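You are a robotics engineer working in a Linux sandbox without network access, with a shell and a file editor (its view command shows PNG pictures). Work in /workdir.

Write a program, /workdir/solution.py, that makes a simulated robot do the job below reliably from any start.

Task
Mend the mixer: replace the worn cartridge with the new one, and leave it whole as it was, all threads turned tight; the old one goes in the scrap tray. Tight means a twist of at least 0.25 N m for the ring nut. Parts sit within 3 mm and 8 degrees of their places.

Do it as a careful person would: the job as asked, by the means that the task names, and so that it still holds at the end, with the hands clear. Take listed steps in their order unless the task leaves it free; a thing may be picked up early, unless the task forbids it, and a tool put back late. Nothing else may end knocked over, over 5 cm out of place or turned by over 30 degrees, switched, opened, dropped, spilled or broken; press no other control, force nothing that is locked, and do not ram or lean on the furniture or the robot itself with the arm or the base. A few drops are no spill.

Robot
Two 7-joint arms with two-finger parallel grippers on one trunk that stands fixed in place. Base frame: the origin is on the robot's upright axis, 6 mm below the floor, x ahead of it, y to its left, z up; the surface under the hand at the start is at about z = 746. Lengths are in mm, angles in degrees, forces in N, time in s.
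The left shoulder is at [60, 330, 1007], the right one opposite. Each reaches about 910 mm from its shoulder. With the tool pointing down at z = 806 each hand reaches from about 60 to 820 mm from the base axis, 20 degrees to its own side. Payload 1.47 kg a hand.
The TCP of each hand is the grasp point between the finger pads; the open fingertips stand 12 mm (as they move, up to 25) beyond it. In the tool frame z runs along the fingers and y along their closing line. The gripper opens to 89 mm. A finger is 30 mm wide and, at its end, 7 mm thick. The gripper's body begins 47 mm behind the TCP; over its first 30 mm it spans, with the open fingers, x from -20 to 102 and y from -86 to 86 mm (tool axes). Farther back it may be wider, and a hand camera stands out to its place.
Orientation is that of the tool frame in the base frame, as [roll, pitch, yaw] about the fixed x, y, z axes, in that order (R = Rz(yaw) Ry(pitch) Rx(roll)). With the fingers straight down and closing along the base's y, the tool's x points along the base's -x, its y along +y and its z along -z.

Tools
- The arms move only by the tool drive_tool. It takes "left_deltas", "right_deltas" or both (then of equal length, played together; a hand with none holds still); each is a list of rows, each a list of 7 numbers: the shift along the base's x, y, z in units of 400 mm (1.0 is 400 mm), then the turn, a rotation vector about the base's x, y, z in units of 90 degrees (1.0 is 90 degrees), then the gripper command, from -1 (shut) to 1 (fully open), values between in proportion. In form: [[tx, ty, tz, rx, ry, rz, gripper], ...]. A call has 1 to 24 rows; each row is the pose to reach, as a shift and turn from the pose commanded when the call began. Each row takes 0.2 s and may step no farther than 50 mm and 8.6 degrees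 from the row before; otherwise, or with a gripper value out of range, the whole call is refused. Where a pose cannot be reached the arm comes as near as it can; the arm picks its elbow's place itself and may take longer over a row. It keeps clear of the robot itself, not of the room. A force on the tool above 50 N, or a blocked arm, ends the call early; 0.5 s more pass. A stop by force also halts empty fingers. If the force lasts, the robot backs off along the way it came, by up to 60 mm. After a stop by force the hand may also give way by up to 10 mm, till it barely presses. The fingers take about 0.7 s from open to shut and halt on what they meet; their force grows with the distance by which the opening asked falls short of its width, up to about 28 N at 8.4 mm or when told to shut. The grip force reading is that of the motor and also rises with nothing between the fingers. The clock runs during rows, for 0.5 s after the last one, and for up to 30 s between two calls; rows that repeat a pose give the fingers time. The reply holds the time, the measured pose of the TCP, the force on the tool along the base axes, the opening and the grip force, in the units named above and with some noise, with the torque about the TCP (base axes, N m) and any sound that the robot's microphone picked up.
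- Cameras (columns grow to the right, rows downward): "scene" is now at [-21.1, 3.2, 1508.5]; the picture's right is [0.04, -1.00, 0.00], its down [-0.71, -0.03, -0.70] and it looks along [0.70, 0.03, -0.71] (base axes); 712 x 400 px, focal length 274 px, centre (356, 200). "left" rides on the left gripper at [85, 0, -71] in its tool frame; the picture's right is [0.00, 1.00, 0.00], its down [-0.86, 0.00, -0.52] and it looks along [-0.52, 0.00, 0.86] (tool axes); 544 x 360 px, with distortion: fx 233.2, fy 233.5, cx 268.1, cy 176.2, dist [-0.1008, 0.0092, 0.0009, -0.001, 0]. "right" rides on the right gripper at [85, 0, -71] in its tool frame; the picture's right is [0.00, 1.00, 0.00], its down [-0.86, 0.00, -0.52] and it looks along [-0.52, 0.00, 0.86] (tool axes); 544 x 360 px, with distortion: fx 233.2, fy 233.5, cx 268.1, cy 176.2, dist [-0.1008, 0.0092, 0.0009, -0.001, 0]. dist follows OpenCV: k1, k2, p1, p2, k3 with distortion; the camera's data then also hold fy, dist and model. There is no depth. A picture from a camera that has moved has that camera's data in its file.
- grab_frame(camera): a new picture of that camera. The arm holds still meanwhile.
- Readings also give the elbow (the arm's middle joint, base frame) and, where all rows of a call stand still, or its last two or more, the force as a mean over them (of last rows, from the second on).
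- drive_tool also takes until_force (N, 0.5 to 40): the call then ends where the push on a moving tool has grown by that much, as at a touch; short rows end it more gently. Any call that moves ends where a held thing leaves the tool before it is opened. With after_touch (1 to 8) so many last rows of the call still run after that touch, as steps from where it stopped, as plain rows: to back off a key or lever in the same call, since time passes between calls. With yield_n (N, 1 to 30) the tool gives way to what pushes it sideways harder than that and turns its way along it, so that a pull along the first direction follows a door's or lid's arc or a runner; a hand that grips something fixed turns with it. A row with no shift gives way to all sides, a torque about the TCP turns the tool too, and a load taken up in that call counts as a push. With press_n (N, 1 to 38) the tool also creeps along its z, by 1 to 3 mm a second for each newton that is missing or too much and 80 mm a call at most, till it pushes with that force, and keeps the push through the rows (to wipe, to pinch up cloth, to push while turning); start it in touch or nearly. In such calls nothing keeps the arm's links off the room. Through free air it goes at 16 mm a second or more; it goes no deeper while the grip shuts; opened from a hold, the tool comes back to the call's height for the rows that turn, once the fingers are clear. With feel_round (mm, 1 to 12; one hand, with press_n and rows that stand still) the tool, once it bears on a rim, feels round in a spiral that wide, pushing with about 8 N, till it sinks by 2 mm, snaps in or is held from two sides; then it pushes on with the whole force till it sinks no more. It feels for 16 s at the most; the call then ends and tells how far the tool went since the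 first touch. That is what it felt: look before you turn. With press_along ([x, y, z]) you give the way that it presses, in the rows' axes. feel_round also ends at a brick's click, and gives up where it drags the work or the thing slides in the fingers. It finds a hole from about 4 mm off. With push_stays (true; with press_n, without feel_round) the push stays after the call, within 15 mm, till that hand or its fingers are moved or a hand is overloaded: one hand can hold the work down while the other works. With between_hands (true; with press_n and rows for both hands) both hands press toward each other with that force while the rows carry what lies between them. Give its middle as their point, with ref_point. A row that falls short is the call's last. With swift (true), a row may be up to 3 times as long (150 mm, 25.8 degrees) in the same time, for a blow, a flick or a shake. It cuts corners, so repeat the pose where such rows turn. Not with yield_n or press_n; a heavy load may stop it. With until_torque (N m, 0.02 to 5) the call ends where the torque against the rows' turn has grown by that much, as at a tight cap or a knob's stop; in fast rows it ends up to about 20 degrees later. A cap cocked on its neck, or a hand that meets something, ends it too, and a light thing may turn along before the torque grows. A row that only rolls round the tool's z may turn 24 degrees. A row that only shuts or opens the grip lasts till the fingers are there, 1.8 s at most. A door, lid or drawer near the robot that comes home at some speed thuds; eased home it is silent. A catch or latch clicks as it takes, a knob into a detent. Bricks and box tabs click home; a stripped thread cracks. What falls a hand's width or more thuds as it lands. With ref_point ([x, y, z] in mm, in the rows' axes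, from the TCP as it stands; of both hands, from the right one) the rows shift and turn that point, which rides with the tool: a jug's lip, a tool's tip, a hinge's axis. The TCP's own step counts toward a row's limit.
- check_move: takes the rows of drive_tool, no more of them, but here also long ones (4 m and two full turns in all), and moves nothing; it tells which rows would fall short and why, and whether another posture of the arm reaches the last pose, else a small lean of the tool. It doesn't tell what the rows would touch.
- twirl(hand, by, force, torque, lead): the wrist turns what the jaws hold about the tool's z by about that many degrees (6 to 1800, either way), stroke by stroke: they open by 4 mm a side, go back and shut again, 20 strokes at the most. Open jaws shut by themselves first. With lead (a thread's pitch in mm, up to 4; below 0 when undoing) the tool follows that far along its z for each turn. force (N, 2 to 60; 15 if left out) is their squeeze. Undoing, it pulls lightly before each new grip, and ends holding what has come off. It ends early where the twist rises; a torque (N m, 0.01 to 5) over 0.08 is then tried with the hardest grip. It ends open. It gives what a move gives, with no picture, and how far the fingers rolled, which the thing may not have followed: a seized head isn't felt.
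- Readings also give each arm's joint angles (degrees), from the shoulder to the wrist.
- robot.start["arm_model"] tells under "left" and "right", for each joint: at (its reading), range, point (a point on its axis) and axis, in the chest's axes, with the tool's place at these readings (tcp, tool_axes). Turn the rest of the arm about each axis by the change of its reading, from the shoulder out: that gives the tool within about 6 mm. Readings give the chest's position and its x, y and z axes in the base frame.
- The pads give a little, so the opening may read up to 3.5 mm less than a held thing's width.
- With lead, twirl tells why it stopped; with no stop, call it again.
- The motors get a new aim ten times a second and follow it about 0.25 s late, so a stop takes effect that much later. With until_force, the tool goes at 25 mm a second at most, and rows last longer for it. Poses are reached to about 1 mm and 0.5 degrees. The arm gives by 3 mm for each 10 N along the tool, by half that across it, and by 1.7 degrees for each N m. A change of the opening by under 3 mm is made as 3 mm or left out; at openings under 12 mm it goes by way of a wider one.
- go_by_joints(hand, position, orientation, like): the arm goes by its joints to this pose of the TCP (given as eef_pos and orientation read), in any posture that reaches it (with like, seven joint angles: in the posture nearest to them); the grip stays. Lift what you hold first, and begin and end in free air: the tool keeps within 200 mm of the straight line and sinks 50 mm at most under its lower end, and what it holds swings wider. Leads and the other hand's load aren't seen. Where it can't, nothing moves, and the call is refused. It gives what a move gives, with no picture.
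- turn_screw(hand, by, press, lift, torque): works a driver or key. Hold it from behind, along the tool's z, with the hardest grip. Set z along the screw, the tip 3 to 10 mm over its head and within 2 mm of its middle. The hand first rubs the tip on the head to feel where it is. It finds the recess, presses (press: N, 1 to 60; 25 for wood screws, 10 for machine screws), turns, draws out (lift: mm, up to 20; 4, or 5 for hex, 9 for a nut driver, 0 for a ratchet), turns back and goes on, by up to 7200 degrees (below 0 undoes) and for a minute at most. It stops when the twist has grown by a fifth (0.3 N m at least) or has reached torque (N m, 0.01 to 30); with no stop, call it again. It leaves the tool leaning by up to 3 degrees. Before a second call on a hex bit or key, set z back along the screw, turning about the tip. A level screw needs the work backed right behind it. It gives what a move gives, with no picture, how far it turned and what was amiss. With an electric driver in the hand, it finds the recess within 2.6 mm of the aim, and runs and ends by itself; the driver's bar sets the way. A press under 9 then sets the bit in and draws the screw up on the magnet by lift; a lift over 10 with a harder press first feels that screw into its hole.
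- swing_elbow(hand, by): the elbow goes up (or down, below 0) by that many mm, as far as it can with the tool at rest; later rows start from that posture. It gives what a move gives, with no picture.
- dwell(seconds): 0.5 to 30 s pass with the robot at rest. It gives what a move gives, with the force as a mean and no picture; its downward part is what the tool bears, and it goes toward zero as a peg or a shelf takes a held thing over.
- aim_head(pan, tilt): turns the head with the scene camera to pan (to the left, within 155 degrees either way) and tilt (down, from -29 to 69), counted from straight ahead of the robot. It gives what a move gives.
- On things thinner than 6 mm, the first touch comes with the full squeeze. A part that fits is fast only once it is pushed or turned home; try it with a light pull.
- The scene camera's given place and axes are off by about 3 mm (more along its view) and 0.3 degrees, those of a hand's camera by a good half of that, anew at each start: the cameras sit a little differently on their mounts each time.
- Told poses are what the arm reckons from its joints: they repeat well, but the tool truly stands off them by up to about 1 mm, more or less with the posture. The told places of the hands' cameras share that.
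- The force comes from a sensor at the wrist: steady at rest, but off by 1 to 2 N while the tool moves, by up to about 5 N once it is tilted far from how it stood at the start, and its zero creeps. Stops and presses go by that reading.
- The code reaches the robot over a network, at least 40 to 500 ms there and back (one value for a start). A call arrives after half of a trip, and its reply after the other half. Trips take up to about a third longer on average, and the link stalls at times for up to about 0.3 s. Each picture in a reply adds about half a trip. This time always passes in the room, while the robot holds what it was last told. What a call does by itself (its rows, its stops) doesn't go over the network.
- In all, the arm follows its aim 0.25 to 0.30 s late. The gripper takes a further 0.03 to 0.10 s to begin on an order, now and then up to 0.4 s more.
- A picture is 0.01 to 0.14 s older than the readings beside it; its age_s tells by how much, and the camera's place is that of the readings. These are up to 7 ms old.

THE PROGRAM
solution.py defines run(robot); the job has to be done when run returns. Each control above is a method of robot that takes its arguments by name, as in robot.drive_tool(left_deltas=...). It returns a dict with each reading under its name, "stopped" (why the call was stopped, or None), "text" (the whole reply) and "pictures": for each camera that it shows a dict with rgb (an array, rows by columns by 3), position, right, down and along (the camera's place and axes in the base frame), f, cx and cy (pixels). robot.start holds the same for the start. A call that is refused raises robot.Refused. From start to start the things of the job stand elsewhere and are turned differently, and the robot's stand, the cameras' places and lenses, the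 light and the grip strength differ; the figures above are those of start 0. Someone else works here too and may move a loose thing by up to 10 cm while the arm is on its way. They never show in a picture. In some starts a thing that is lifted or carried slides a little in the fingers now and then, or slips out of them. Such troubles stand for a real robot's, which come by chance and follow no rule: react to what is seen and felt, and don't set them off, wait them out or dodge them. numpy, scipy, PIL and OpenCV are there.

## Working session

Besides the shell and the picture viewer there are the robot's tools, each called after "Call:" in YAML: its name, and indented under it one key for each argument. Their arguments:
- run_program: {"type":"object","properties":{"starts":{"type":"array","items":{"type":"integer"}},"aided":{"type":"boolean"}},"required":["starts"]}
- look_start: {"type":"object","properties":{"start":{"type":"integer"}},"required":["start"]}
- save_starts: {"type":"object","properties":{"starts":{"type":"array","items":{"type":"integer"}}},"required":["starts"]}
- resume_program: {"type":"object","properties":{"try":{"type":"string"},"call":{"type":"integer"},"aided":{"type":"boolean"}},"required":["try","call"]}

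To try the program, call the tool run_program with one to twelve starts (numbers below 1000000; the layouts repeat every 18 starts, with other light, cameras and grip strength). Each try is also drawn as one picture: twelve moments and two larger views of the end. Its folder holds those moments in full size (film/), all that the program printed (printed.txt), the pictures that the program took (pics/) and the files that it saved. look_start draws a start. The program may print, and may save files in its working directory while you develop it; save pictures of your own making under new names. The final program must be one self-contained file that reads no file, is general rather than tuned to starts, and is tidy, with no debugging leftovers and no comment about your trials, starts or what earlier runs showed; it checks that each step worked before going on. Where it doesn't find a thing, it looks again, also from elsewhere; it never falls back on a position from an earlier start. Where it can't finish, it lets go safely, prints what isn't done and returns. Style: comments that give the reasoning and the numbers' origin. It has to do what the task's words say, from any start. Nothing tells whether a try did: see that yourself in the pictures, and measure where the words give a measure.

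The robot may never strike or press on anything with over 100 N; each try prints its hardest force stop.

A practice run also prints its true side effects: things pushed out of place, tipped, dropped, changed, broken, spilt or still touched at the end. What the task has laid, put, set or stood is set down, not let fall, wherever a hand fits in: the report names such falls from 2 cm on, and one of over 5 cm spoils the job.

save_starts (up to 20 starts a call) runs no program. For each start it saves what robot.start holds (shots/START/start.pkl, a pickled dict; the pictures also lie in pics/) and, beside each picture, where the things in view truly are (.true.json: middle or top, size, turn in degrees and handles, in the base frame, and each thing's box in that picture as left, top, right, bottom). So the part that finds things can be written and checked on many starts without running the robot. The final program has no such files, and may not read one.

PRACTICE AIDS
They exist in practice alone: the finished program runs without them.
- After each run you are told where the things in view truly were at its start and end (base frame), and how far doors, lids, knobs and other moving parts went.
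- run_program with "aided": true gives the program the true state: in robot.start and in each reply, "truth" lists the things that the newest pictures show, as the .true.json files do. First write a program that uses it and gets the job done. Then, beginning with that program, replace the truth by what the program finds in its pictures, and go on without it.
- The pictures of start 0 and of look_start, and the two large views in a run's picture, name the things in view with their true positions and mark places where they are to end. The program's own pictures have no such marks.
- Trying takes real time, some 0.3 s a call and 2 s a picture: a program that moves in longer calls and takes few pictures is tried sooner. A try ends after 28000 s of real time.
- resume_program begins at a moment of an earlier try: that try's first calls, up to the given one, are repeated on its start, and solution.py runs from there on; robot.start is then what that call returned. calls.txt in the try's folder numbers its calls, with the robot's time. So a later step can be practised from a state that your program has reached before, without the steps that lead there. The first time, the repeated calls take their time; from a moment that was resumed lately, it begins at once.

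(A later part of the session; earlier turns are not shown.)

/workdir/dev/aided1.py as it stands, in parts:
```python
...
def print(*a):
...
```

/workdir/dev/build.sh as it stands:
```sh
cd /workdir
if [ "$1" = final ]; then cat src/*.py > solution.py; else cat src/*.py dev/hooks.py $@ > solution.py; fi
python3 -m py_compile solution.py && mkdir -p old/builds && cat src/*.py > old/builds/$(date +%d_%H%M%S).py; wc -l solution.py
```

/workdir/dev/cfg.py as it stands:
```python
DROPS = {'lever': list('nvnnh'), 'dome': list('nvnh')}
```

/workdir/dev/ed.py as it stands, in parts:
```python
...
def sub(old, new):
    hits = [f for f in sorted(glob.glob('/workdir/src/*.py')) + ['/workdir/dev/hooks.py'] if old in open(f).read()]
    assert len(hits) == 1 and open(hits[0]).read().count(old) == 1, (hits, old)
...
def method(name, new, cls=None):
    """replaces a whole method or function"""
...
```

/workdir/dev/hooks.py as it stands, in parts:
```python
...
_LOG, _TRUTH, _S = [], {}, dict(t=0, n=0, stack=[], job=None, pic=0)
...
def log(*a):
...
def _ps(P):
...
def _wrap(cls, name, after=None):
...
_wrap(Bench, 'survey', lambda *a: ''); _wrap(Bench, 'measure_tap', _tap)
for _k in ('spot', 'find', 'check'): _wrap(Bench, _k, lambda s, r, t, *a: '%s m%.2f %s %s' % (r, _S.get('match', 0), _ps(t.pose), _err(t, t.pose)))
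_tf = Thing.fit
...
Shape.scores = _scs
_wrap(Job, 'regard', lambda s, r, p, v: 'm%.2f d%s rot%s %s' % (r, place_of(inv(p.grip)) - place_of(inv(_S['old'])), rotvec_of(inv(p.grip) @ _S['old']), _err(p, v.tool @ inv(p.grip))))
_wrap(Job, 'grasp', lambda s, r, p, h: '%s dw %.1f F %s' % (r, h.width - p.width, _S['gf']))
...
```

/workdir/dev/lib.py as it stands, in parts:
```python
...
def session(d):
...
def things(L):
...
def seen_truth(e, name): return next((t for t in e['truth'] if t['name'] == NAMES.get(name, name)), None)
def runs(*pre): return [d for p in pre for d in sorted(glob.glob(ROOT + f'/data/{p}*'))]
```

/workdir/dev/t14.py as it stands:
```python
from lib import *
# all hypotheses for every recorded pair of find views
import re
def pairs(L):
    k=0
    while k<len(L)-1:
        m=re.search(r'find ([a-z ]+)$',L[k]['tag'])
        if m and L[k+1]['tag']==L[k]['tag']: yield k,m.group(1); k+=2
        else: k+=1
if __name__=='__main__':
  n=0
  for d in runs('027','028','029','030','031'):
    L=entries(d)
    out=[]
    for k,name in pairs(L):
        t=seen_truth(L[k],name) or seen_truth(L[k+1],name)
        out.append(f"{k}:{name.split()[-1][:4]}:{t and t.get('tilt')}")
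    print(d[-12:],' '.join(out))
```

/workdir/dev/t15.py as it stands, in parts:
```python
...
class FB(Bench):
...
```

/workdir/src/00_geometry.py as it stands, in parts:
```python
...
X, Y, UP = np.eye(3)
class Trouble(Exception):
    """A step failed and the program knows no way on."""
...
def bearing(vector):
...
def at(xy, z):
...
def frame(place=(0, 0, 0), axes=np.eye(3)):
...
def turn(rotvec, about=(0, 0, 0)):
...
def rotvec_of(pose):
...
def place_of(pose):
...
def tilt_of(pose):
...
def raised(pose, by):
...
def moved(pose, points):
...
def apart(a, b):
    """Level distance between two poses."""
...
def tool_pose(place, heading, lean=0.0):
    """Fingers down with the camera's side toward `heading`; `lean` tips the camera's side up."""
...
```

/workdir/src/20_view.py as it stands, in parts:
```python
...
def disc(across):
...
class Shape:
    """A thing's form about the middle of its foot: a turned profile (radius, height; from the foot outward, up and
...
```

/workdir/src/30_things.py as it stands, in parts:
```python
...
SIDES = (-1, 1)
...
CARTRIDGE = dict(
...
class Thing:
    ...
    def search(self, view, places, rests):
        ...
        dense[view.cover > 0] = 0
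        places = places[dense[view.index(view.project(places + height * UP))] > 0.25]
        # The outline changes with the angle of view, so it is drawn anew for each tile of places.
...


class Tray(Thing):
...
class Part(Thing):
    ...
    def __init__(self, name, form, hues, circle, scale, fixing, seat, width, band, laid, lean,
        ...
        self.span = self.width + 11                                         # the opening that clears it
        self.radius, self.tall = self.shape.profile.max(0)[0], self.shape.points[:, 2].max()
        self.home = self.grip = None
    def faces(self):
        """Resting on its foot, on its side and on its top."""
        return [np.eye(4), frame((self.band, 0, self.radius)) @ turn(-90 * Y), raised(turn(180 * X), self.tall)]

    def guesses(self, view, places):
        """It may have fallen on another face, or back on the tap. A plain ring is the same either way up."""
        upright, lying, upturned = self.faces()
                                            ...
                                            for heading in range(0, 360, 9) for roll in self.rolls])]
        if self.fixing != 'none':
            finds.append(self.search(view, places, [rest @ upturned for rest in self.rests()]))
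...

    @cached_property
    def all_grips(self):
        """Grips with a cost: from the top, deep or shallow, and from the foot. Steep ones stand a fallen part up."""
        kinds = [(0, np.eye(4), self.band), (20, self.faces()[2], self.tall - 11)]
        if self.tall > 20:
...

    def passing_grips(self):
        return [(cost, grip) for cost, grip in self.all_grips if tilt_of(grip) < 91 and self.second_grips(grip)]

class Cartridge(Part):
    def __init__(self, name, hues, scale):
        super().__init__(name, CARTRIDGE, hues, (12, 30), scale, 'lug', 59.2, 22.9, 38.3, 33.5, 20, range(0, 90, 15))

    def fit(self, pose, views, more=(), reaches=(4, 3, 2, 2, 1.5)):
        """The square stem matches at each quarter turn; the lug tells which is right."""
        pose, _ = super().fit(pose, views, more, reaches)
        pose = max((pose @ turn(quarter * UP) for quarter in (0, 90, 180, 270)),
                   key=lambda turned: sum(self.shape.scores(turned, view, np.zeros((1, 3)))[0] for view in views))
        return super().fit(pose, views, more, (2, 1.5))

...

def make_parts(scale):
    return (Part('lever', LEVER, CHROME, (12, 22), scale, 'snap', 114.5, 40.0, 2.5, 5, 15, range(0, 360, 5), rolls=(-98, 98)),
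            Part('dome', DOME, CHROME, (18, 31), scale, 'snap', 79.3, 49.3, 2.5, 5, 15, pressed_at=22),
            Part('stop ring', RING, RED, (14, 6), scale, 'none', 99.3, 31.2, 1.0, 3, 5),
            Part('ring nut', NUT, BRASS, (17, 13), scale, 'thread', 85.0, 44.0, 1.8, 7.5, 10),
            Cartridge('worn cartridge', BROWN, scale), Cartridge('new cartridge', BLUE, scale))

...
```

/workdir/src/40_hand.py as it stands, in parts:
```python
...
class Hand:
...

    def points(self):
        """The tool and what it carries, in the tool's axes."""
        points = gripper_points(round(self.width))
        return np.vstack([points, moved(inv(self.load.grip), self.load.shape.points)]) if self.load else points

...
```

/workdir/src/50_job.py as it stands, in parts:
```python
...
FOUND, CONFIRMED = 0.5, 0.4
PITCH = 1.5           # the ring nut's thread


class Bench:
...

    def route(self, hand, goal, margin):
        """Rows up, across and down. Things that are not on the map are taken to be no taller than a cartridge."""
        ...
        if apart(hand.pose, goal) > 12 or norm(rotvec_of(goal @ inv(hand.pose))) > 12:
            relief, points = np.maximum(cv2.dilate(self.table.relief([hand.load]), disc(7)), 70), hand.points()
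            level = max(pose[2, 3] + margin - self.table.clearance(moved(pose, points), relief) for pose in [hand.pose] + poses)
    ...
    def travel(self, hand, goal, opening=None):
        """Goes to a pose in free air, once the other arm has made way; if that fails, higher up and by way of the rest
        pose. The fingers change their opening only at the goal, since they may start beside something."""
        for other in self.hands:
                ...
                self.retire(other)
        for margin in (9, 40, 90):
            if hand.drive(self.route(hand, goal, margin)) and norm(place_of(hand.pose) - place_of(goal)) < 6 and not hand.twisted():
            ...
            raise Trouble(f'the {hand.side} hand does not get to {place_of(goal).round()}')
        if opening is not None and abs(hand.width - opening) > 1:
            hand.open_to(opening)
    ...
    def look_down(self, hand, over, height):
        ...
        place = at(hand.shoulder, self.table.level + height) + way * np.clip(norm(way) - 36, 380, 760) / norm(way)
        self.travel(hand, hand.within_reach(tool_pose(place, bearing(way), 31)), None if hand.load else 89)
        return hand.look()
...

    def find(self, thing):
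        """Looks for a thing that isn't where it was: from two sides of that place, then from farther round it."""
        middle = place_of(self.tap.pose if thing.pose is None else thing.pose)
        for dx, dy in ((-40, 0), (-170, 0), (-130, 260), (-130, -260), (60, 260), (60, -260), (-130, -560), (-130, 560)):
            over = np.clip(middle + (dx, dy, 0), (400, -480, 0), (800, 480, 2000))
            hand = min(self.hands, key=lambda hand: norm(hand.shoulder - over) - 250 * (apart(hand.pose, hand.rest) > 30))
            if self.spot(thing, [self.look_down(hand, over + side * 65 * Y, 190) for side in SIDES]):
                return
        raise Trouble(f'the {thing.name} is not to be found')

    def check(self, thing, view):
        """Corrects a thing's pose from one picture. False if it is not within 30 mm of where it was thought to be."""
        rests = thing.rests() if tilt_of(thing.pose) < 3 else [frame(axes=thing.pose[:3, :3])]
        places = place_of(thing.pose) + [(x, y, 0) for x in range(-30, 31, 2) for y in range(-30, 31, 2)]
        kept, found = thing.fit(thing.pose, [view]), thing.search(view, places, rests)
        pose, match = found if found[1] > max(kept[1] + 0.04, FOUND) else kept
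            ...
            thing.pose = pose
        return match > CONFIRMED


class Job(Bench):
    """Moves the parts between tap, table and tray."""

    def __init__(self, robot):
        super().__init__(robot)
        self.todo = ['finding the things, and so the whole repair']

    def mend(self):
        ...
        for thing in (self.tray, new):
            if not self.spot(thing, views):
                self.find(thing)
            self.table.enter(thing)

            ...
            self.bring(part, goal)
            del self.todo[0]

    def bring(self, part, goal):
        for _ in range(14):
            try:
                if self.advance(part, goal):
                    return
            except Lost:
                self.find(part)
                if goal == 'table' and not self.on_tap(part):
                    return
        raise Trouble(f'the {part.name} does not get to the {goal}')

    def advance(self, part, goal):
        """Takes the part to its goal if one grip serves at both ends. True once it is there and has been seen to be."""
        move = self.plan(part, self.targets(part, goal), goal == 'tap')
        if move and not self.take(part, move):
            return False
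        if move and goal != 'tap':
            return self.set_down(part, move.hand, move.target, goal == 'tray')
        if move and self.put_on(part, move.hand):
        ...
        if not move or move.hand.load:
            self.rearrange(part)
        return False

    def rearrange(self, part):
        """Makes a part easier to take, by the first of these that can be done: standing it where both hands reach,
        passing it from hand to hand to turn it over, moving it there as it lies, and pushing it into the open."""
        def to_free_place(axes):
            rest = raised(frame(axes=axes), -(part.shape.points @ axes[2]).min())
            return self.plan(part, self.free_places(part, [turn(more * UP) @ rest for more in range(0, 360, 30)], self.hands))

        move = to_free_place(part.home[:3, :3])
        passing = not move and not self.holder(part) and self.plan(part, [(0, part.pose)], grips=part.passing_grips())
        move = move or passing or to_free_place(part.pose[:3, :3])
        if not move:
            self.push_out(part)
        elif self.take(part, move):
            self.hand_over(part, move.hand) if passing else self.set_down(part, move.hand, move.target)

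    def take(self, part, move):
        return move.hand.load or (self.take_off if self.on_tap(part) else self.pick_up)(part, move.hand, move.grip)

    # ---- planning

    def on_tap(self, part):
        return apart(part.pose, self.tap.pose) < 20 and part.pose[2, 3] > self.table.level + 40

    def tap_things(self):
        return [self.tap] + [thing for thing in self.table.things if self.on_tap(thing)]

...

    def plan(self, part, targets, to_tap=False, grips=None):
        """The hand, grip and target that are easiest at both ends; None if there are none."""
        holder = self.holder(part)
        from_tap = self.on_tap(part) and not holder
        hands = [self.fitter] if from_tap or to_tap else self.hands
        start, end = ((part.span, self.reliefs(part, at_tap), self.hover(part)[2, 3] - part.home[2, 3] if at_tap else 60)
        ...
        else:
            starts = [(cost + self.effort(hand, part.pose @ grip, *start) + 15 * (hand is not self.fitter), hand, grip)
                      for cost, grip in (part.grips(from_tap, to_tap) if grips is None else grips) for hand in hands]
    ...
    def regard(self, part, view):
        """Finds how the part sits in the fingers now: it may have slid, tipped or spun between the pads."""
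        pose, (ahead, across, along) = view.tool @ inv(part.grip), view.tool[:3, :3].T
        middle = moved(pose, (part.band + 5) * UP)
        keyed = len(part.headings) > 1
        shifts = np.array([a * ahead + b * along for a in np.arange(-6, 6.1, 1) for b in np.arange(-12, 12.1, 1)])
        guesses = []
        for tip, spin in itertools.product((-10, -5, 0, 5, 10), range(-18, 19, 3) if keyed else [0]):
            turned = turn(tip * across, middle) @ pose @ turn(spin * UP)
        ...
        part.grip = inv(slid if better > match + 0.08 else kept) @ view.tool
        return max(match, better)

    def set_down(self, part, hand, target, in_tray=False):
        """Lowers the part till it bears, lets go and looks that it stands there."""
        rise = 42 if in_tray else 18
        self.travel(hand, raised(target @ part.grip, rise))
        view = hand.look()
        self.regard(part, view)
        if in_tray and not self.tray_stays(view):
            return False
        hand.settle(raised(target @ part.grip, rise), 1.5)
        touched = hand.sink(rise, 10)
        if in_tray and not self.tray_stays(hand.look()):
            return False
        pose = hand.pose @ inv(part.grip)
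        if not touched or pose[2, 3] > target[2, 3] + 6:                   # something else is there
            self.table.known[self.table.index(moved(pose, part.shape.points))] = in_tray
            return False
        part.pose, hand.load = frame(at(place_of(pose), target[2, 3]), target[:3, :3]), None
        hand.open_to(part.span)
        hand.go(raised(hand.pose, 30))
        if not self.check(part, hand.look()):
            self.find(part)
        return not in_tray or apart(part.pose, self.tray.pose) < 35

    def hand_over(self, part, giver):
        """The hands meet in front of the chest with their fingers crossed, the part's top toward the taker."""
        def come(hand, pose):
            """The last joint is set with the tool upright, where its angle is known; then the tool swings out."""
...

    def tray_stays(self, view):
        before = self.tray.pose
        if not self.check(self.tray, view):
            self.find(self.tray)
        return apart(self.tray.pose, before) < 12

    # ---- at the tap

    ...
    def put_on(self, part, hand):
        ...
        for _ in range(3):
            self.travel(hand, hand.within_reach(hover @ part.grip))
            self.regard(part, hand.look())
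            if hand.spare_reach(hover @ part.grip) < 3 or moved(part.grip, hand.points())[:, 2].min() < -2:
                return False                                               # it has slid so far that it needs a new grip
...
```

View /workdir/pics/m.png

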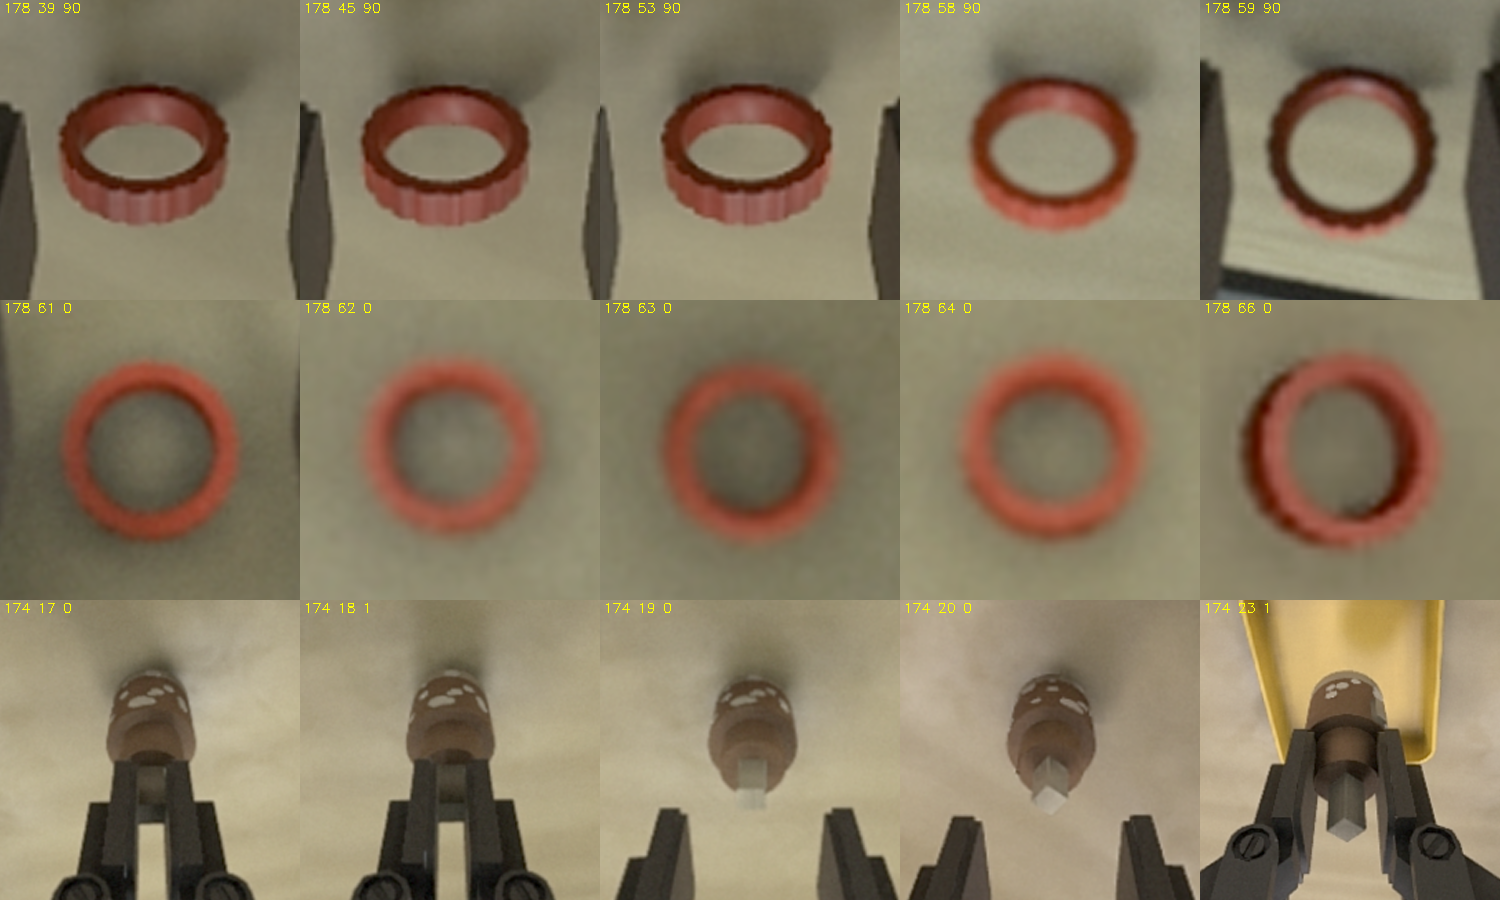

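```bash
cd /workdir && cat > /tmp/e1.py <<'E'
import sys; sys.path.insert(0,'/workdir/dev')
from ed import *
sub("places + height * UP))] > 0.25]", "places + height * UP))] > 0.14]")
sub("raised(turn(180 * X), self.tall)]", "raised(turn(180 * X), self.crown)]")
sub("self.radius, self.tall = self.shape.profile.max(0)[0], self.shape.points[:, 2].max()",
    "(self.radius, self.crown), self.tall = self.shape.profile.max(0), self.shape.points[:, 2].max()")
sub("(20, self.faces()[2], self.tall - 11)]", "(20, self.faces()[2], self.crown - 11)]")
sub('''        """It may have fallen on another face, or back on the tap. A plain ring is the same either way up."""''',
    '''        """It may have fallen on another face, or back on the tap. A plain ring is the same either way up, and a
        cartridge doesn't stand on its stem."""''')
sub("if self.fixing != 'none':", "if self.fixing in ('snap', 'thread'):")
sub("    def passing_grips(self):", "    @cached_property\n    def passing_grips(self):")
sub('''        """The square stem matches at each quarter turn; the lug tells which is right."""
        pose, _ = super().fit(pose, views, more, reaches)
        pose = max((pose @ turn(quarter * UP) for quarter in (0, 90, 180, 270)),
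                   key=lambda turned: sum(self.shape.scores(turned, view, np.zeros((1, 3)))[0] for view in views))
        return super().fit(pose, views, more, (2, 1.5))''',
'''        """The square stem matches at each quarter turn; the lug tells which is right, if it shows clearly."""
        pose, _ = super().fit(pose, views, more, reaches)
        quarters = [pose @ turn(angle * UP) for angle in (0, 90, 180, 270)]
        scores = [sum(self.shape.scores(turned, view, np.zeros((1, 3)))[0] for view in views) for turned in quarters]
        return super().fit(quarters[np.argmax(np.add(scores, (3, 0, 0, 0)))], views, more, (2, 1.5))''')

method('spot', '''
    def look_close(self, hand, point, side):
        """A slanting picture of a point from 160 mm off, or from higher up where something is in the way."""
        back = frame((-20, 0, -75))
        axes = hand.within_reach(tool_pose(point, bearing(point - hand.shoulder) + side) @ back)[:3, :3]
        tool = frame(point, axes) @ back
        room = self.table.clearance(moved(tool, gripper_points(89)), cv2.dilate(self.table.relief(), disc(7)))
        self.travel(hand, hand.within_reach(raised(tool, max(15 - room, 0))), 89)
        return hand.look()

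    def sightings(self, thing, views, places):
        """Searches each view; gives poses and matches, first the one that all views together bear out best.
        A pose that is not flat on the table has to match clearly better than one that is, and may not sink into it."""
        finds = []
        for view in views:
            order = [other for other in views if other is not view] + [view]
            for guess in thing.guesses(view, places):
                flat, free = thing.fit(guess, order), thing.fit(guess, order, thing.play(guess))
                if moved(free[0], thing.shape.points)[:, 2].min() < self.table.level - 3.5:
                    free = flat
                finds.append(free if free[1] > 1.15 * flat[1] else (flat[0], max(flat[1], free[1])))
        return sorted((find for find in finds if find[1] > CONFIRMED), key=lambda find: -find[1])

    def nearest_hand(self, point):
        """A hand that is out already is preferred."""
        return min(self.hands, key=lambda hand: norm(hand.shoulder - point) - 120 * (apart(hand.pose, hand.rest) > 30))

    def confirm(self, thing, pose, sides):
        """Looks closely at a sighting, which also shows what face is up. Likenesses on the card or on the tap's body
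        don't match from both sides."""
        middle = moved(pose, thing.shape.points).mean(0)
        hand = self.nearest_hand(middle)
        views = [self.look_close(hand, middle, side) for side in sides]
        places = self.table.top(70)
        for pose, match in self.sightings(thing, views, places[norm((places - middle)[:, :2], axis=1) < 55]):
            if match > FOUND and min(thing.fit(pose, [view], reaches=(2, 1.5))[1] for view in views) > 0.3:
                thing.pose = pose
                return True
        return False
''')
method('find', '''
    def find(self, thing):
        """Looks for a thing that isn't where it was: from two sides of that place, then from farther round it."""
        middle = place_of(self.tap.pose if thing.pose is None else thing.pose)
        stations = (-40, 0), (-170, 0), (-130, 260), (-130, -260), (60, 260), (60, -260), (-130, -560), (-130, 560), (0, 0)
        for (dx, dy), sides in zip(stations, itertools.cycle([(-100, 100), (150, 40), (-150, -40)])):
            over = np.clip(middle + (dx, dy, 0), (400, -480, 0), (800, 480, 2000))
            hand = self.nearest_hand(over)
            views = [self.look_down(hand, over + side * 65 * Y, 190) for side in SIDES]
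            poses = [pose for pose, _ in self.sightings(thing, views, self.table.top(30))]
            for pose in poses[:1] + [other for other in poses if apart(other, poses[0]) > 70][:1]:
                if self.confirm(thing, pose, sides):
                    return
        raise Trouble(f'the {thing.name} is not to be found')
''')
E
python3 /tmp/e1.py; grep -h " regard " runs/02[789]*/log.txt runs/03*/log.txt | awk '{for(i=1;i<=NF;i++) if($i ~ /^m[01]\./) print $(i-1), substr($i,2)}' | sort | awk '{if(c[$1]++<6) s[$1]=s[$1]" "$2} END{for(k in s) print k, c[k], s[k]}'; grep -h "tray" runs/027_start14[56]/log.txt | sed 's/  */ /g' | cut -c1-140
```

```text
nut 34  0.55 0.56 0.57 0.57 0.57 0.57
cartridge 18  0.67 0.69 0.69 0.70 0.72 0.72
ring 18  0.77 0.88 0.88 0.89 0.90 0.90
lever 30  0.10 0.43 0.50 0.51 0.55 0.56
dome 30  0.56 0.57 0.59 0.63 0.64 0.65
 67 c 24 p 8 spot scrap tray True m0.70 [613.3 -80.8 743.9] h-5.3 t0.0 ERR [ 2.3 2.2 14.9] yaw 89.7 truetilt 0 (7s cpu)
 303 c111 p17 check scrap tray True m0.53 [614. -82.5 743.9] h-5.7 t0.0 ERR [ 3. 0.5 14.9] yaw 89.3 truetilt 0 
 308 c114 p18 check scrap tray True m0.50 [627.8 -65.5 743.9] h84.8 t0.0 ERR [16.8 17.5 14.9] yaw 179.8 truetilt 0 
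 311 c116 p19 check scrap tray False m0.50 [627.8 -65.5 743.9] h84.8 t0.0 ERR [16.8 17.5 14.9] yaw 179.8 truetilt 0 
 318 c120 p21 spot scrap tray True m0.77 [614.3 -81.9 743.9] h174.8 t0.0 ERR [ 3.3 1.1 14.9] yaw -90.2 truetilt 0 
 318 c120 p21 find scrap tray None m0.77 [614.3 -81.9 743.9] h174.8 t0.0 ERR [ 3.3 1.1 14.9] yaw -90.2 truetilt 0 
 323 c122 p22 check scrap tray False m0.77 [614.3 -81.9 743.9] h174.8 t0.0 ERR [ 3.3 1.1 14.9] yaw -90.2 truetilt 0 
 330 c126 p24 spot scrap tray True m0.78 [614. -82. 743.9] h-5.7 t0.0 ERR [ 3. 1. 14.9] yaw 89.3 truetilt 0 
 330 c126 p24 find scrap tray None m0.78 [614. -82. 743.9] h-5.7 t0.0 ERR [ 3. 1. 14.9] yaw 89.3 truetilt 0 
 339 c129 p25 check scrap tray True m0.52 [613.5 -82.3 743.9] h-5.4 t0.0 ERR [ 2.5 0.7 14.9] yaw 89.6 truetilt 0 
 73 c 24 p 8 spot scrap tray True m0.62 [569.9 45.6 735.9] h95.0 t0.0 ERR [ 1.9 -2.4 13.9] yaw -90.0 truetilt 0 (6s cpu)
 311 c119 p19 check scrap tray True m0.58 [568.7 45.6 735.9] h94.6 t0.0 ERR [ 0.7 -2.4 13.9] yaw -90.4 truetilt 0 
 315 c121 p20 check scrap tray False m0.58 [568.7 45.6 735.9] h94.6 t0.0 ERR [ 0.7 -2.4 13.9] yaw -90.4 truetilt 0 
 322 c125 p22 spot scrap tray True m0.76 [566.4 48.6 735.9] h94.8 t0.0 ERR [-1.6 0.6 13.9] yaw -90.2 truetilt 0 
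 322 c125 p22 find scrap tray None m0.76 [566.4 48.6 735.9] h94.8 t0.0 ERR [-1.6 0.6 13.9] yaw -90.2 truetilt 0 
 327 c127 p23 check scrap tray True m0.56 [568.5 48.9 735.9] h94.9 t0.0 ERR [ 0.5 0.9 13.9] yaw -90.1 truetilt 0 
 331 c129 p24 check scrap tray True m0.51 [568.7 49. 735.9] h94.8 t0.0 ERR [ 0.7 1. 13.9] yaw -90.2 truetilt 0 
```

```bash
cd /workdir && cat > /tmp/e2.py <<'E'
import sys; sys.path.insert(0,'/workdir/dev')
from ed import *
sub("self.sightings(thing, views, self.table.top(30))]", "self.sightings(thing, views, places)]")
sub("""        stations = (-40, 0), (-170, 0)""", """        places = self.table.top(70 if thing.pose is None else 12)          # till it is on the map, it hides its own place
        stations = (-40, 0), (-170, 0)""")
sub("""            if not self.spot(thing, views):
                self.find(thing)
""", """            sightings = self.sightings(thing, views, self.table.top(70))
            thing.pose = next((pose for pose, match in sightings if match > FOUND), None)
            if thing.pose is None:
                self.find(thing)
""")
sub("for margin in (9, 40, 90):", "for margin in (9 + SLIDE * bool(hand.load), 45, 90):")
sub("PITCH = 1.5           # the ring nut's thread", """PITCH = 1.5           # the ring nut's thread
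SLIDE = 16            # extra room under a carried part: a cartridge that slides off its neck hangs on by its stem""")
sub("""class Cartridge(Part):
    def __init__(self, name, hues, scale):
        super().__init__(name, CARTRIDGE, hues, (12, 30), scale, 'lug', 59.2, 22.9, 38.3, 33.5, 20, range(0, 90, 15))

""", """class NewCartridge(Part):
    \"\"\"Its lug has to enter the slot on the spout's side of the tap.\"\"\"

""")
sub("""def make_parts(scale):
""", """def make_parts(scale):
    cartridge = (12, 30), scale, 'lug', 59.2, 22.9, 38.3, 33.5, 20, range(0, 90, 15)
""")
sub("Cartridge('worn cartridge', BROWN, scale), Cartridge('new cartridge', BLUE, scale))",
    "Part('worn cartridge', CARTRIDGE, BROWN, *cartridge), NewCartridge('new cartridge', CARTRIDGE, BLUE, *cartridge))")
method('rearrange', '''
    def rearrange(self, part):
        """Makes a part easier to take, by the first of these that can be done: standing it where both hands reach,
        passing it from hand to hand to turn it over, moving it as it lies to where one of these can be done, and
        pushing it into the open."""
        def free_places(axes):
            rest = raised(frame(axes=axes), -(part.shape.points @ axes[2]).min())
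            return self.free_places(part, [turn(more * UP) @ rest for more in range(0, 360, 30)], self.hands)

        def passing_from(pose):
            return self.plan(part, [(0, pose)], grips=part.passing_grips, pose=pose)

        upright = free_places(part.home[:3, :3])
        move = self.plan(part, upright)
        passing = not move and not self.holder(part) and passing_from(part.pose)
        move = move or passing or self.plan(part, [
            (cost + (0 if self.plan(part, upright, pose=pose) or passing_from(pose) else 200), pose)
            for cost, pose in free_places(part.pose[:3, :3])])
        if not move:
            self.push_out(part)
        elif self.take(part, move):
            self.hand_over(part, move.hand) if passing else self.set_down(part, move.hand, move.target)
''')
method('on_tap', '''
    def on_tap(self, pose):
        return apart(pose, self.tap.pose) < 20 and pose[2, 3] > self.table.level + 40
''')
sub("if goal == 'table' and not self.on_tap(part):", "if goal == 'table' and not self.on_tap(part.pose):")
sub("(self.take_off if self.on_tap(part) else", "(self.take_off if self.on_tap(part.pose) else")
sub("if self.on_tap(thing)]", "if self.on_tap(thing.pose)]")
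sub('''grips=None):
        """The hand, grip and target that are easiest at both ends; None if there are none."""
        holder = self.holder(part)
        from_tap = self.on_tap(part) and not holder
''', '''grips=None, pose=None):
        """The hand, grip and target that are easiest at both ends, from where the part is or from a supposed pose.
        None if there are none."""
        holder, pose = (self.holder(part), part.pose) if pose is None else (None, pose)
        from_tap = self.on_tap(pose) and not holder
''')
sub("self.effort(hand, part.pose @ grip, *start)", "self.effort(hand, pose @ grip, *start)")
sub('''it may have slid, tipped or spun between the pads."""''', '''it may have slid, tipped or spun between the pads.
        False if nothing matches."""''')
sub("for a in np.arange(-6, 6.1, 1) for b in np.arange(-12, 12.1, 1)])", "for a in range(-10, 11) for b in range(-12, 25)])")
sub("itertools.product((-10, -5, 0, 5, 10),", "itertools.product(range(-20, 21, 5),")
sub("        return max(match, better)\n", "        return max(match, better) > 0.3\n")
method('set_down', '''
    def set_down(self, part, hand, target, in_tray=False):
        """Lowers the part till it bears, lets go and looks that it stands there."""
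        rise = SLIDE + (36 if in_tray else 9)                              # the tray's rim is 27 mm high
        self.travel(hand, raised(target @ part.grip, rise))
        view = hand.look()
        seen = self.regard(part, view)
        if in_tray and not self.tray_stays(view):
            return False
        if self.effort(hand, target @ part.grip, part.span, self.reliefs(part)) == math.inf:
            return False
        hand.settle(raised(target @ part.grip, rise), 1.5)
        touched = hand.sink(rise, 10)
        if in_tray and not self.tray_stays(hand.look()):
            return False
        pose = hand.pose @ inv(part.grip)
        if seen and (not touched or pose[2, 3] > target[2, 3] + 6):        # something else is there
            self.table.known[self.table.index(moved(pose, part.shape.points))] = in_tray
            return False
        part.pose, hand.load = frame(at(place_of(pose), target[2, 3]), target[:3, :3]), None
        hand.open_to(part.span)
        hand.go(raised(hand.pose, 30))
        if not self.check(part, hand.look()):
            self.find(part)
        return not in_tray or self.in_tray(part)
''')
sub('''    def tap_things(self):''', '''    def in_tray(self, part):
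        x, y, z = moved(inv(self.tray.pose) @ part.pose, part.tall / 2 * UP)
        return abs(x) < 55 and abs(y) < 40 and z < 45

    def tap_things(self):''')
sub("for _k in ('spot', 'find', 'check')", "for _k in ('find', 'check')")
sub("_wrap(Job, 'regard', lambda s, r, p, v: 'm%.2f d%s rot%s %s' % (r,", "_sf = Shape.fit\ndef _sff(self, *a, **k):\n    r = _sf(self, *a, **k); _S['sm'] = (_S.get('sm', []) + [r[1]])[-5:]\n    return r\nShape.fit = _sff\n_wrap(Bench, 'sightings', lambda s, r, t, *a: ' '.join('%.2f:%d,%d,%d:t%d' % (m, *place_of(P), tilt_of(P)) for P, m in r[:5]))\n_wrap(Bench, 'confirm')\n_wrap(Job, 'regard', lambda s, r, p, v: 'm%.2f d%s rot%s %s' % (max(_S['sm']),")
E
python3 /tmp/e2.py && sh dev/build.sh && cat > dev/t16.py <<'E'
from lib import *
from t15 import FB
# replay of regard on all recorded pictures; prints the ones that change much or end far from the truth
n=0
for d in runs(*sys.argv[1:]):
    L=session(d); T=things(L)
    for k,e in enumerate(L):
        if e['load'] and e['tag'].split('/')[-1].split()[0] in ('set_down','put_on','hand_over') and not (L[k-1]['tag']==e['tag'] and e['call']-L[k-1]['call']<4):
            p=T[e['load']]; p.grip=old=np.array(e['grip']); v=view(e); ok=Job.regard(None,p,v); t=seen_truth(e,p.name); n+=1
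            P=v.tool@inv(p.grip); pts=p.shape.points
            er=moved(P,(pts.min(0)+pts.max(0))/2)-t['centre'] if t else np.zeros(3)
            dd=place_of(inv(p.grip))-place_of(inv(old)); r=rotvec_of(inv(p.grip)@old)
            if not ok or norm(er)>4 or norm(dd)>3 or norm(r)>4 or t and abs(tilt_of(P)-t['tilt'])>2.5: print(d[-12:],k,p.name,ok,'d',dd.round(1),'rot',r.round(),'ERR',er.round(1),'tilt %.0f'%tilt_of(P),t and t['tilt'])
print(n)
E
time python3 dev/t16.py 028 030 031
```

```text
1469 solution.py
028_start147 23 worn cartridge True d [-1.3 -0.1  6.9] rot [ 0.  5. -1.] ERR [-2.5 -0.6 -7.7] tilt 5 0
028_start148 15 ring nut True d [ 1.1 -0.   2.8] rot [ 0.  0. -0.] ERR [-1.1  1.3 -1.3] tilt 0 0
028_start150 15 ring nut True d [-2.  -0.1  2.3] rot [0. 0. 0.] ERR [-1.1 -0.  -1.2] tilt 1 0
028_start151 15 ring nut True d [-0.3  0.   3. ] rot [-0. -0.  0.] ERR [-0.2  0.2 -0.6] tilt 1 1
028_start151 22 new cartridge True d [ 6.9 -0.8  0.5] rot [ 1. 10. -3.] ERR [ 0.7  0.6 -1.5] tilt 10 9
028_start153 13 stop ring True d [-1.8 -0.1  1.8] rot [-0. -3.  0.] ERR [-1.   0.1 -1. ] tilt 3 0
028_start153 17 worn cartridge True d [-0.  -0.   3.9] rot [-1.  4.  4.] ERR [-1.6 -0.3 -2.8] tilt 3 1
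028_start155 15 ring nut True d [-0.3 -0.2  3.5] rot [0. 0. 0.] ERR [0.3 0.9 0.2] tilt 0 1
030_start156 25 dome True d [ 0.5  0.1 -3.3] rot [ 0. -1.  0.] ERR [ 0.3 -0.7  0.4] tilt 1 1
030_start157 57 lever True d [-3.1  0.   2.7] rot [0. 6. 3.] ERR [-0.7  0.7 -0.2] tilt 84 89
030_start157 58 lever True d [-0.6  0.3  6.5] rot [ 0. -3. -3.] ERR [ 2.9 -0.9 -2.1] tilt 3 3
030_start157 67 lever True d [ 0.  -0.1 -0. ] rot [ 0.  0. -1.] ERR [ 0.2  3.4 -1.3] tilt 90 87
030_start157 68 lever True d [-1.4 -0.3 -0.6] rot [ 0. -4. -2.] ERR [ 0.4 -0.5 -1.4] tilt 4 4
030_start157 76 lever True d [-1.3 -0.1 -1.2] rot [0. 5. 3.] ERR [-0.6  3.4  2.6] tilt 85 89
030_start157 77 lever True d [-3.6  0.7  1.7] rot [-0. -0.  2.] ERR [ 2.6  0.  -3.5] tilt 1 4
030_start157 88 lever True d [-0.9  0.4  0.5] rot [ 0. -3. -6.] ERR [ 2.  -0.5 -1.5] tilt 3 3
030_start158 64 lever True d [-11.1  -0.1  -0.2] rot [-0. -0. 17.] ERR [ 1.   0.4 -0.4] tilt 1 0
031_start174 17 worn cartridge True d [ 0.4 -0.1 22.8] rot [-0. -0. 15.] ERR [ 0.9 -0.9  1.2] tilt 0 0
031_start174 18 worn cartridge True d [-2.8 -0.1  4.9] rot [-0.  0. 14.] ERR [ 2.1 -0.2  3.2] tilt 0 1
031_start176 39 ring nut True d [-0.2  0.  -0. ] rot [-0.  0.  0.] ERR [-1.3  0.2 -4. ] tilt 0 180
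031_start176 41 ring nut True d [-0.8 -0.1  0. ] rot [-0.  0.  0.] ERR [-0.7 -0.7 -0.8] tilt 0 180
031_start176 42 ring nut True d [-2.6 -0.   3.1] rot [ -0. -23.   0.] ERR [-0.1 -0.6 -4.5] tilt 24 179
031_start176 43 ring nut True d [-4.1  0.1 10.9] rot [  0. -14.  -0.] ERR [ -2.4   1.3 -11.7] tilt 14 179
031_start176 45 ring nut True d [-0.4 -0.1 -0. ] rot [-0. -0.  0.] ERR [-0.5 -0.1 -0.2] tilt 0 180
031_start176 47 ring nut True d [ 0.1 -0.1  0. ] rot [-0. -0.  0.] ERR [ 0.1 -0.5 -0.2] tilt 0 179
031_start176 48 ring nut True d [-0.  -0.1  0. ] rot [ 0.  0. -0.] ERR [ 0.1 -0.2 -0.4] tilt 0 179
031_start176 49 ring nut True d [-5.4  0.1 12.7] rot [  0. -14.  -0.] ERR [ -3.    1.5 -12.7] tilt 15 180
031_start176 50 ring nut True d [-0.2  0.   0. ] rot [-0. -0.  0.] ERR [-0.5  0.2  0.2] tilt 0 179
031_start176 54 ring nut True d [-7.9  0.1  7.8] rot [  0. -27.   0.] ERR [-3.4  0.6 -8.7] tilt 27 179
031_start176 55 ring nut True d [-7.6  0.1  7.9] rot [ -0. -27.  -0.] ERR [-3.5  0.6 -8.5] tilt 27 179
031_start176 57 ring nut True d [-0.9 -0.2 -0. ] rot [0. 0. 0.] ERR [-0.4  0.4 -0.4] tilt 0 180
031_start176 59 ring nut True d [-5.6 -0.  12.8] rot [  0. -14.   0.] ERR [ -3.4   1.8 -13. ] tilt 14 180
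031_start176 61 ring nut True d [ 0.5 -0.  -0. ] rot [-0. -0. -0.] ERR [-0.4 -0.3  0.3] tilt 1 179
031_start176 62 ring nut True d [-4.8 -0.1 11.9] rot [ -0. -15.  -0.] ERR [ -3.2   1.4 -12.2] tilt 15 179
031_start176 64 ring nut True d [-1.1 -0.1 -0. ] rot [-0.  0. -0.] ERR [-0.3 -0.5 -0.7] tilt 0 179
031_start176 65 ring nut True d [-0.9 -0.  -0. ] rot [-0.  0.  0.] ERR [-0.5 -0.8 -0.1] tilt 0 179
031_start176 66 ring nut True d [-0.1 -0.  -0. ] rot [-0. -0. -0.] ERR [-0.3 -0.  -0.5] tilt 0 179
031_start176 67 ring nut True d [-0.1  0.1  0. ] rot [-0. -0. -0.] ERR [-0.4 -0.4 -0.5] tilt 0 180
031_start176 71 ring nut True d [-7.4 -0.   7.7] rot [  0. -26.   0.] ERR [-3.1  0.8 -8.1] tilt 26 180
031_start176 73 ring nut True d [-3.8  0.   5.2] rot [ -0. -23.  -0.] ERR [-0.9  0.2 -4.5] tilt 23 179
031_start176 74 ring nut True d [-3.9  0.2  5.2] rot [  0. -23.   0.] ERR [-0.9 -0.6 -5. ] tilt 23 180
031_start176 75 ring nut True d [-5.2  0.2 13.2] rot [  0. -13.  -0.] ERR [ -2.3   1.5 -12.4] tilt 14 180
031_start176 77 ring nut True d [-4.8 -0.  10.9] rot [ -0. -13.  -0.] ERR [ -2.9   1.4 -12.6] tilt 13 179
031_start178 15 ring nut True d [-2.2  0.   3.2] rot [ 0. -2.  0.] ERR [-1.1  0.6 -1.6] tilt 2 0
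031_start179 9 lever True d [ 0.4 -0.1 15.3] rot [ 1. 15.  6.] ERR [-0.4 -1.3  0.1] tilt 15 17
031_start179 15 ring nut True d [-0.7 -0.1  3. ] rot [-0. -1.  0.] ERR [-0.3 -0.4  0.6] tilt 1 0
209
real	1m53.834s
user	2m20.672s
sys	0m0.832s
```

```bash
cd /workdir && cat > /tmp/e3.py <<'E'
import sys; sys.path.insert(0,'/workdir/dev')
from ed import *
sub('''        upright = free_places(part.home[:3, :3])
        move = self.plan(part, upright)
        passing = not move and not self.holder(part) and passing_from(part.pose)
        move = move or passing or self.plan(part, [
            (cost + (0 if self.plan(part, upright, pose=pose) or passing_from(pose) else 200), pose)
            for cost, pose in free_places(part.pose[:3, :3])])
''', '''        upright, held = free_places(part.home), self.holder(part)
        move = self.plan(part, upright)
        passing = not move and not held and passing_from(part.pose)
        move = move or passing or self.plan(part, [
            (cost + (0 if self.plan(part, upright, pose=pose) or passing_from(pose) else 200), pose)
            for cost, pose in free_places(turn(180 * X) @ inv(part.grip) if held else part.pose)])
''')
sub('''        def free_places(axes):
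            rest = raised(frame(axes=axes), -(part.shape.points @ axes[2]).min())
''', '''        def free_places(like):
            rest = raised(frame(axes=like[:3, :3]), -(part.shape.points @ like[2, :3]).min())
''')
method('bring', '''
    def bring(self, part, goal):
        for _ in range(20):
            try:
                if self.advance(part, goal):
                    return
            except Lost:
                self.find(part)
            if goal == 'table' and not self.holder(part) and not self.on_tap(part.pose):
                return
        raise Trouble(f'the {part.name} does not get to the {goal}')
''')
sub('''        if move and not self.take(part, move):
            return False
''', '''        if not move and goal == 'tray' and not self.holder(part) and self.in_tray(part):
            return True
        if move and not self.take(part, move):
            return False
''')
sub('''            del self.todo[0]
''', '''            del self.todo[0]

        self.todo = ['making sure that the worn cartridge is still in the tray']
        view = self.look_down(self.nearest_hand(place_of(worn.pose)), place_of(worn.pose) - 50 * X, 190)
        for thing in (self.tray, worn):
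            self.follow(thing, view)
        if not self.in_tray(worn):
            self.bring(worn, 'tray')
''')
sub('''        return match > CONFIRMED

''', '''        return match > CONFIRMED

    def follow(self, thing, view):
        """Brings a thing's pose up to date, by a search if need be. False if it has moved."""
        before = thing.pose
        if not self.check(thing, view):
            self.find(thing)
        return apart(thing.pose, before) < 12

''')
sub('''    def tray_stays(self, view):
        before = self.tray.pose
        if not self.check(self.tray, view):
            self.find(self.tray)
        return apart(self.tray.pose, before) < 12

''','')
sub("not self.tray_stays(view)","not self.follow(self.tray, view)")
sub("not self.tray_stays(hand.look())","not self.follow(self.tray, hand.look())")
sub('''        if not self.check(part, hand.look()):
            self.find(part)
''','''        self.follow(part, hand.look())
''')
E
python3 /tmp/e3.py; grep -n "follow" src/*.py
```

```text
src/50_job.py:171:    def follow(self, thing, view):
src/50_job.py:212:            self.follow(thing, view)
src/50_job.py:412:        if in_tray and not self.follow(self.tray, view):
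src/50_job.py:418:        if in_tray and not self.follow(self.tray, hand.look()):
src/50_job.py:427:        self.follow(part, hand.look())
```

```bash
cd /workdir && cat > /tmp/e4.py <<'E'
import sys; sys.path.insert(0,'/workdir/dev')
from ed import *
sub("if opening is not None and abs(hand.width - opening) > 1:", "if opening is not None and not hand.load and abs(hand.width - opening) > 1:")
sub("The fingers change their opening only at the goal", "Empty fingers change their opening only at the goal")
sub(", None if hand.load else 89)", ", 89)")
sub("room = self.table.clearance(moved(tool, gripper_points(89)), cv2.dilate(self.table.relief(), disc(7)))",
    "room = self.table.clearance(moved(tool, hand.points(89)), self.obstacles(hand))")
sub('''    def points(self):
        """The tool and what it carries, in the tool's axes."""
        points = gripper_points(round(self.width))
''','''    def points(self, opening=0):
        """The tool, opened at least so far, and what it carries, in the tool's axes."""
        points = gripper_points(round(max(self.width, opening)))
''')
sub("np.maximum(cv2.dilate(self.table.relief([hand.load]), disc(7)), 70)", "np.maximum(self.obstacles(hand), 70)")
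sub('''    def route(self''','''    def obstacles(self, hand):
        return cv2.dilate(self.table.relief([hand.load]), disc(7))

    def route(self''')
method('nearest_hand','''
    def nearest_hand(self, point):
        """A hand that is out already is preferred, and one that carries something stays at work."""
        return min(self.hands, key=lambda hand: (not hand.load,
                                                 norm(hand.shoulder - point) - 120 * (apart(hand.pose, hand.rest) > 30)))
''')
E
python3 /tmp/e4.py; cat > dev/drops.py <<'E'

# ================= forced drops (dev only)
import random
random.seed(int(time.time()))
def _drop(self, part, hand, goal):
    kind = DROPS[part.name].pop(0)
    if kind == 'v':      # violent: turned over above its parking place
        P = tool_pose(at(np.clip(place_of(hand.pose), (470, -100, 0), (520, 300, 2000)), self.table.level + 100), -90 * hand.sign)
        self.travel(hand, P); poses = hand.line(P, tool_pose(place_of(P), -90 * hand.sign, random.uniform(45, 90)), 20)
    else:
        got = self.route(hand, goal, 25); poses = got[:len(got) if kind == 'h' else random.randint(min(6, len(got) - 4), len(got) - 3)]
    hand.drive(poses[:-2]); hand.opening = part.width + 8
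    try: hand.drive(poses[-2:] + [poses[-1] @ turn(random.uniform(-7, 7) * Y * (kind != 'h'))])
    except Lost: pass
    part.pose, hand.load = hand.pose @ inv(part.grip), None
    hand.open_to(part.width + 12); log('DROPPED', kind, part.name, _ps(part.pose)); _S['drop'] = 1
    raise Lost
_put_on, _set_down = Job.put_on, Job.set_down
def _po(self, part, hand):
    if DROPS.get(part.name): _drop(self, part, hand, hand.within_reach(raised(self.hover(part) @ part.grip, 16)))
    return _put_on(self, part, hand)
def _sd(self, part, hand, target, in_tray=False):
    if DROPS.get(part.name) and in_tray: _drop(self, part, hand, raised(target @ part.grip, 52))
    return _set_down(self, part, hand, target, in_tray)
Job.put_on, Job.set_down = _po, _sd
_bring = Job.bring
def _b(self, part, goal):
    order = ['lever', 'dome', 'stop ring', 'ring nut', 'worn cartridge', 'new cartridge']
    if order.index(part.name) > max(order.index(n) for n in DROPS): return
    if not any(DROPS.values()) and not _S.get('more'): raise Trouble('all drops made good')
    while True:
        _S['drop'] = 0
        try: return _bring(self, part, goal)
        except Trouble as t:
            if not (_S['drop'] and 'does not get to the' in str(t)): raise
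Job.bring = _b
E
python3 - <<'E'
import sys; sys.path.insert(0,'/workdir/dev')
from ed import *
sub('''            self.travel(hand, hand.within_reach(hover @ part.grip))
            self.regard(part, hand.look())
            if hand.spare_reach(hover @ part.grip) < 3 or''','''            self.travel(hand, hand.within_reach(raised(hover @ part.grip, SLIDE)))
            seen = self.regard(part, hand.look())
            if not seen or hand.spare_reach(hover @ part.grip) < 3 or''')
E
echo "DROPS={'worn cartridge':list('nv'),'new cartridge':list('nvnh'),'ring nut':list('nvvh'),'stop ring':list('nvh')}" > dev/cfg.py; sh dev/build.sh dev/drops.py dev/cfg.py
```

```text
1519 solution.py
```

Call:
run_program:
  starts: [180,181,182]
  aided: true

```text
start 180: the program ran to its end; ended at 714 s after 227 calls; force stops 0; side effects: mx worn was dropped, not set down; picture: runs/032_start180/film.png
truly, at the start (base frame, mm): new cartridge middle [689.0, -25.0, 781.0], turned 138.0 degrees; dome cover middle [703.0, 111.0, 842.0], turned -91.0 degrees; tap lever middle [673.0, 111.0, 874.0], turned -91.0 degrees; scrap top [674.0, -177.0, 749.0], turned -114.0 degrees
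truly, at the end (base frame, mm): new cartridge middle [689.0, -25.0, 781.0], turned 138.0 degrees; hot stop ring middle [544.0, 195.0, 749.0], turned -91.0 degrees; ring nut middle [495.0, 105.0, 753.0], turned -89.0 degrees; dome cover middle [561.0, 15.0, 763.0], turned -89.0 degrees; tap lever middle [647.0, 265.0, 760.0], turned -91.0 degrees; worn cartridge middle [717.0, -79.0, 763.0], turned -40.0 degrees; scrap top [674.0, -177.0, 749.0], turned -114.0 degrees
Stopped: the worn cartridge is not to be found. Not done: worn cartridge to the tray; new cartridge to the tap; ring nut to the tap; stop ring to the tap; dome to the tap; lever to the tap.

start 181: the program ran to its end; ended at 2383 s after 1095 calls; force stops 15, the hardest at 82 N; side effects: none; picture: runs/032_start181/film.png
truly, at the start (base frame, mm): new cartridge middle [722.0, -26.0, 779.0], turned 88.0 degrees; dome cover middle [680.0, 137.0, 844.0], turned -88.0 degrees; tap lever middle [649.0, 136.0, 878.0], turned -88.0 degrees; scrap top [611.0, -83.0, 746.0], turned -5.0 degrees; scrap tray middle [611.0, -83.0, 756.0], turned -5.0 degrees
truly, at the end (base frame, mm): new cartridge middle [679.0, 137.0, 842.0], turned -88.0 degrees; hot stop ring middle [572.0, 192.0, 746.0], turned -46.0 degrees; ring nut middle [680.0, 137.0, 840.0], turned 154.0 degrees; dome cover middle [498.0, 2.0, 760.0], turned -86.0 degrees; tap lever middle [626.0, 289.0, 757.0], turned -88.0 degrees; worn cartridge middle [611.0, -82.0, 783.0], turned -155.0 degrees; scrap top [611.0, -83.0, 746.0], turned -5.0 degrees
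Stopped: the stop ring does not get to the tap. Not done: stop ring to the tap; dome to the tap; lever to the tap.

start 182: the program ran to its end; ended at 646 s after 229 calls; force stops 0; side effects: mx worn was dropped, not set down; picture: runs/032_start182/film.png
truly, at the start (base frame, mm): new cartridge middle [693.0, 118.0, 770.0], turned -87.0 degrees; dome cover middle [690.0, 208.0, 830.0], turned -92.0 degrees; tap lever middle [661.0, 209.0, 862.0], turned -92.0 degrees; scrap top [568.0, 48.0, 740.0], turned -85.0 degrees; scrap tray middle [568.0, 48.0, 749.0], turned -85.0 degrees
truly, at the end (base frame, mm): new cartridge middle [659.0, 167.0, 757.0], turned -145.0 degrees; hot stop ring middle [501.0, 197.0, 739.0], turned -93.0 degrees; ring nut middle [634.0, 452.0, 743.0], turned -92.0 degrees; dome cover middle [532.0, 296.0, 753.0], turned -92.0 degrees; tap lever middle [651.0, 358.0, 750.0], turned -92.0 degrees; worn cartridge middle [570.0, 52.0, 755.0], turned -82.0 degrees; scrap top [568.0, 49.0, 740.0], turned -85.0 degrees
Stopped: no hand can get at the new cartridge. Not done: new cartridge to the tap; ring nut to the tap; stop ring to the tap; dome to the tap; lever to the tap.
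```

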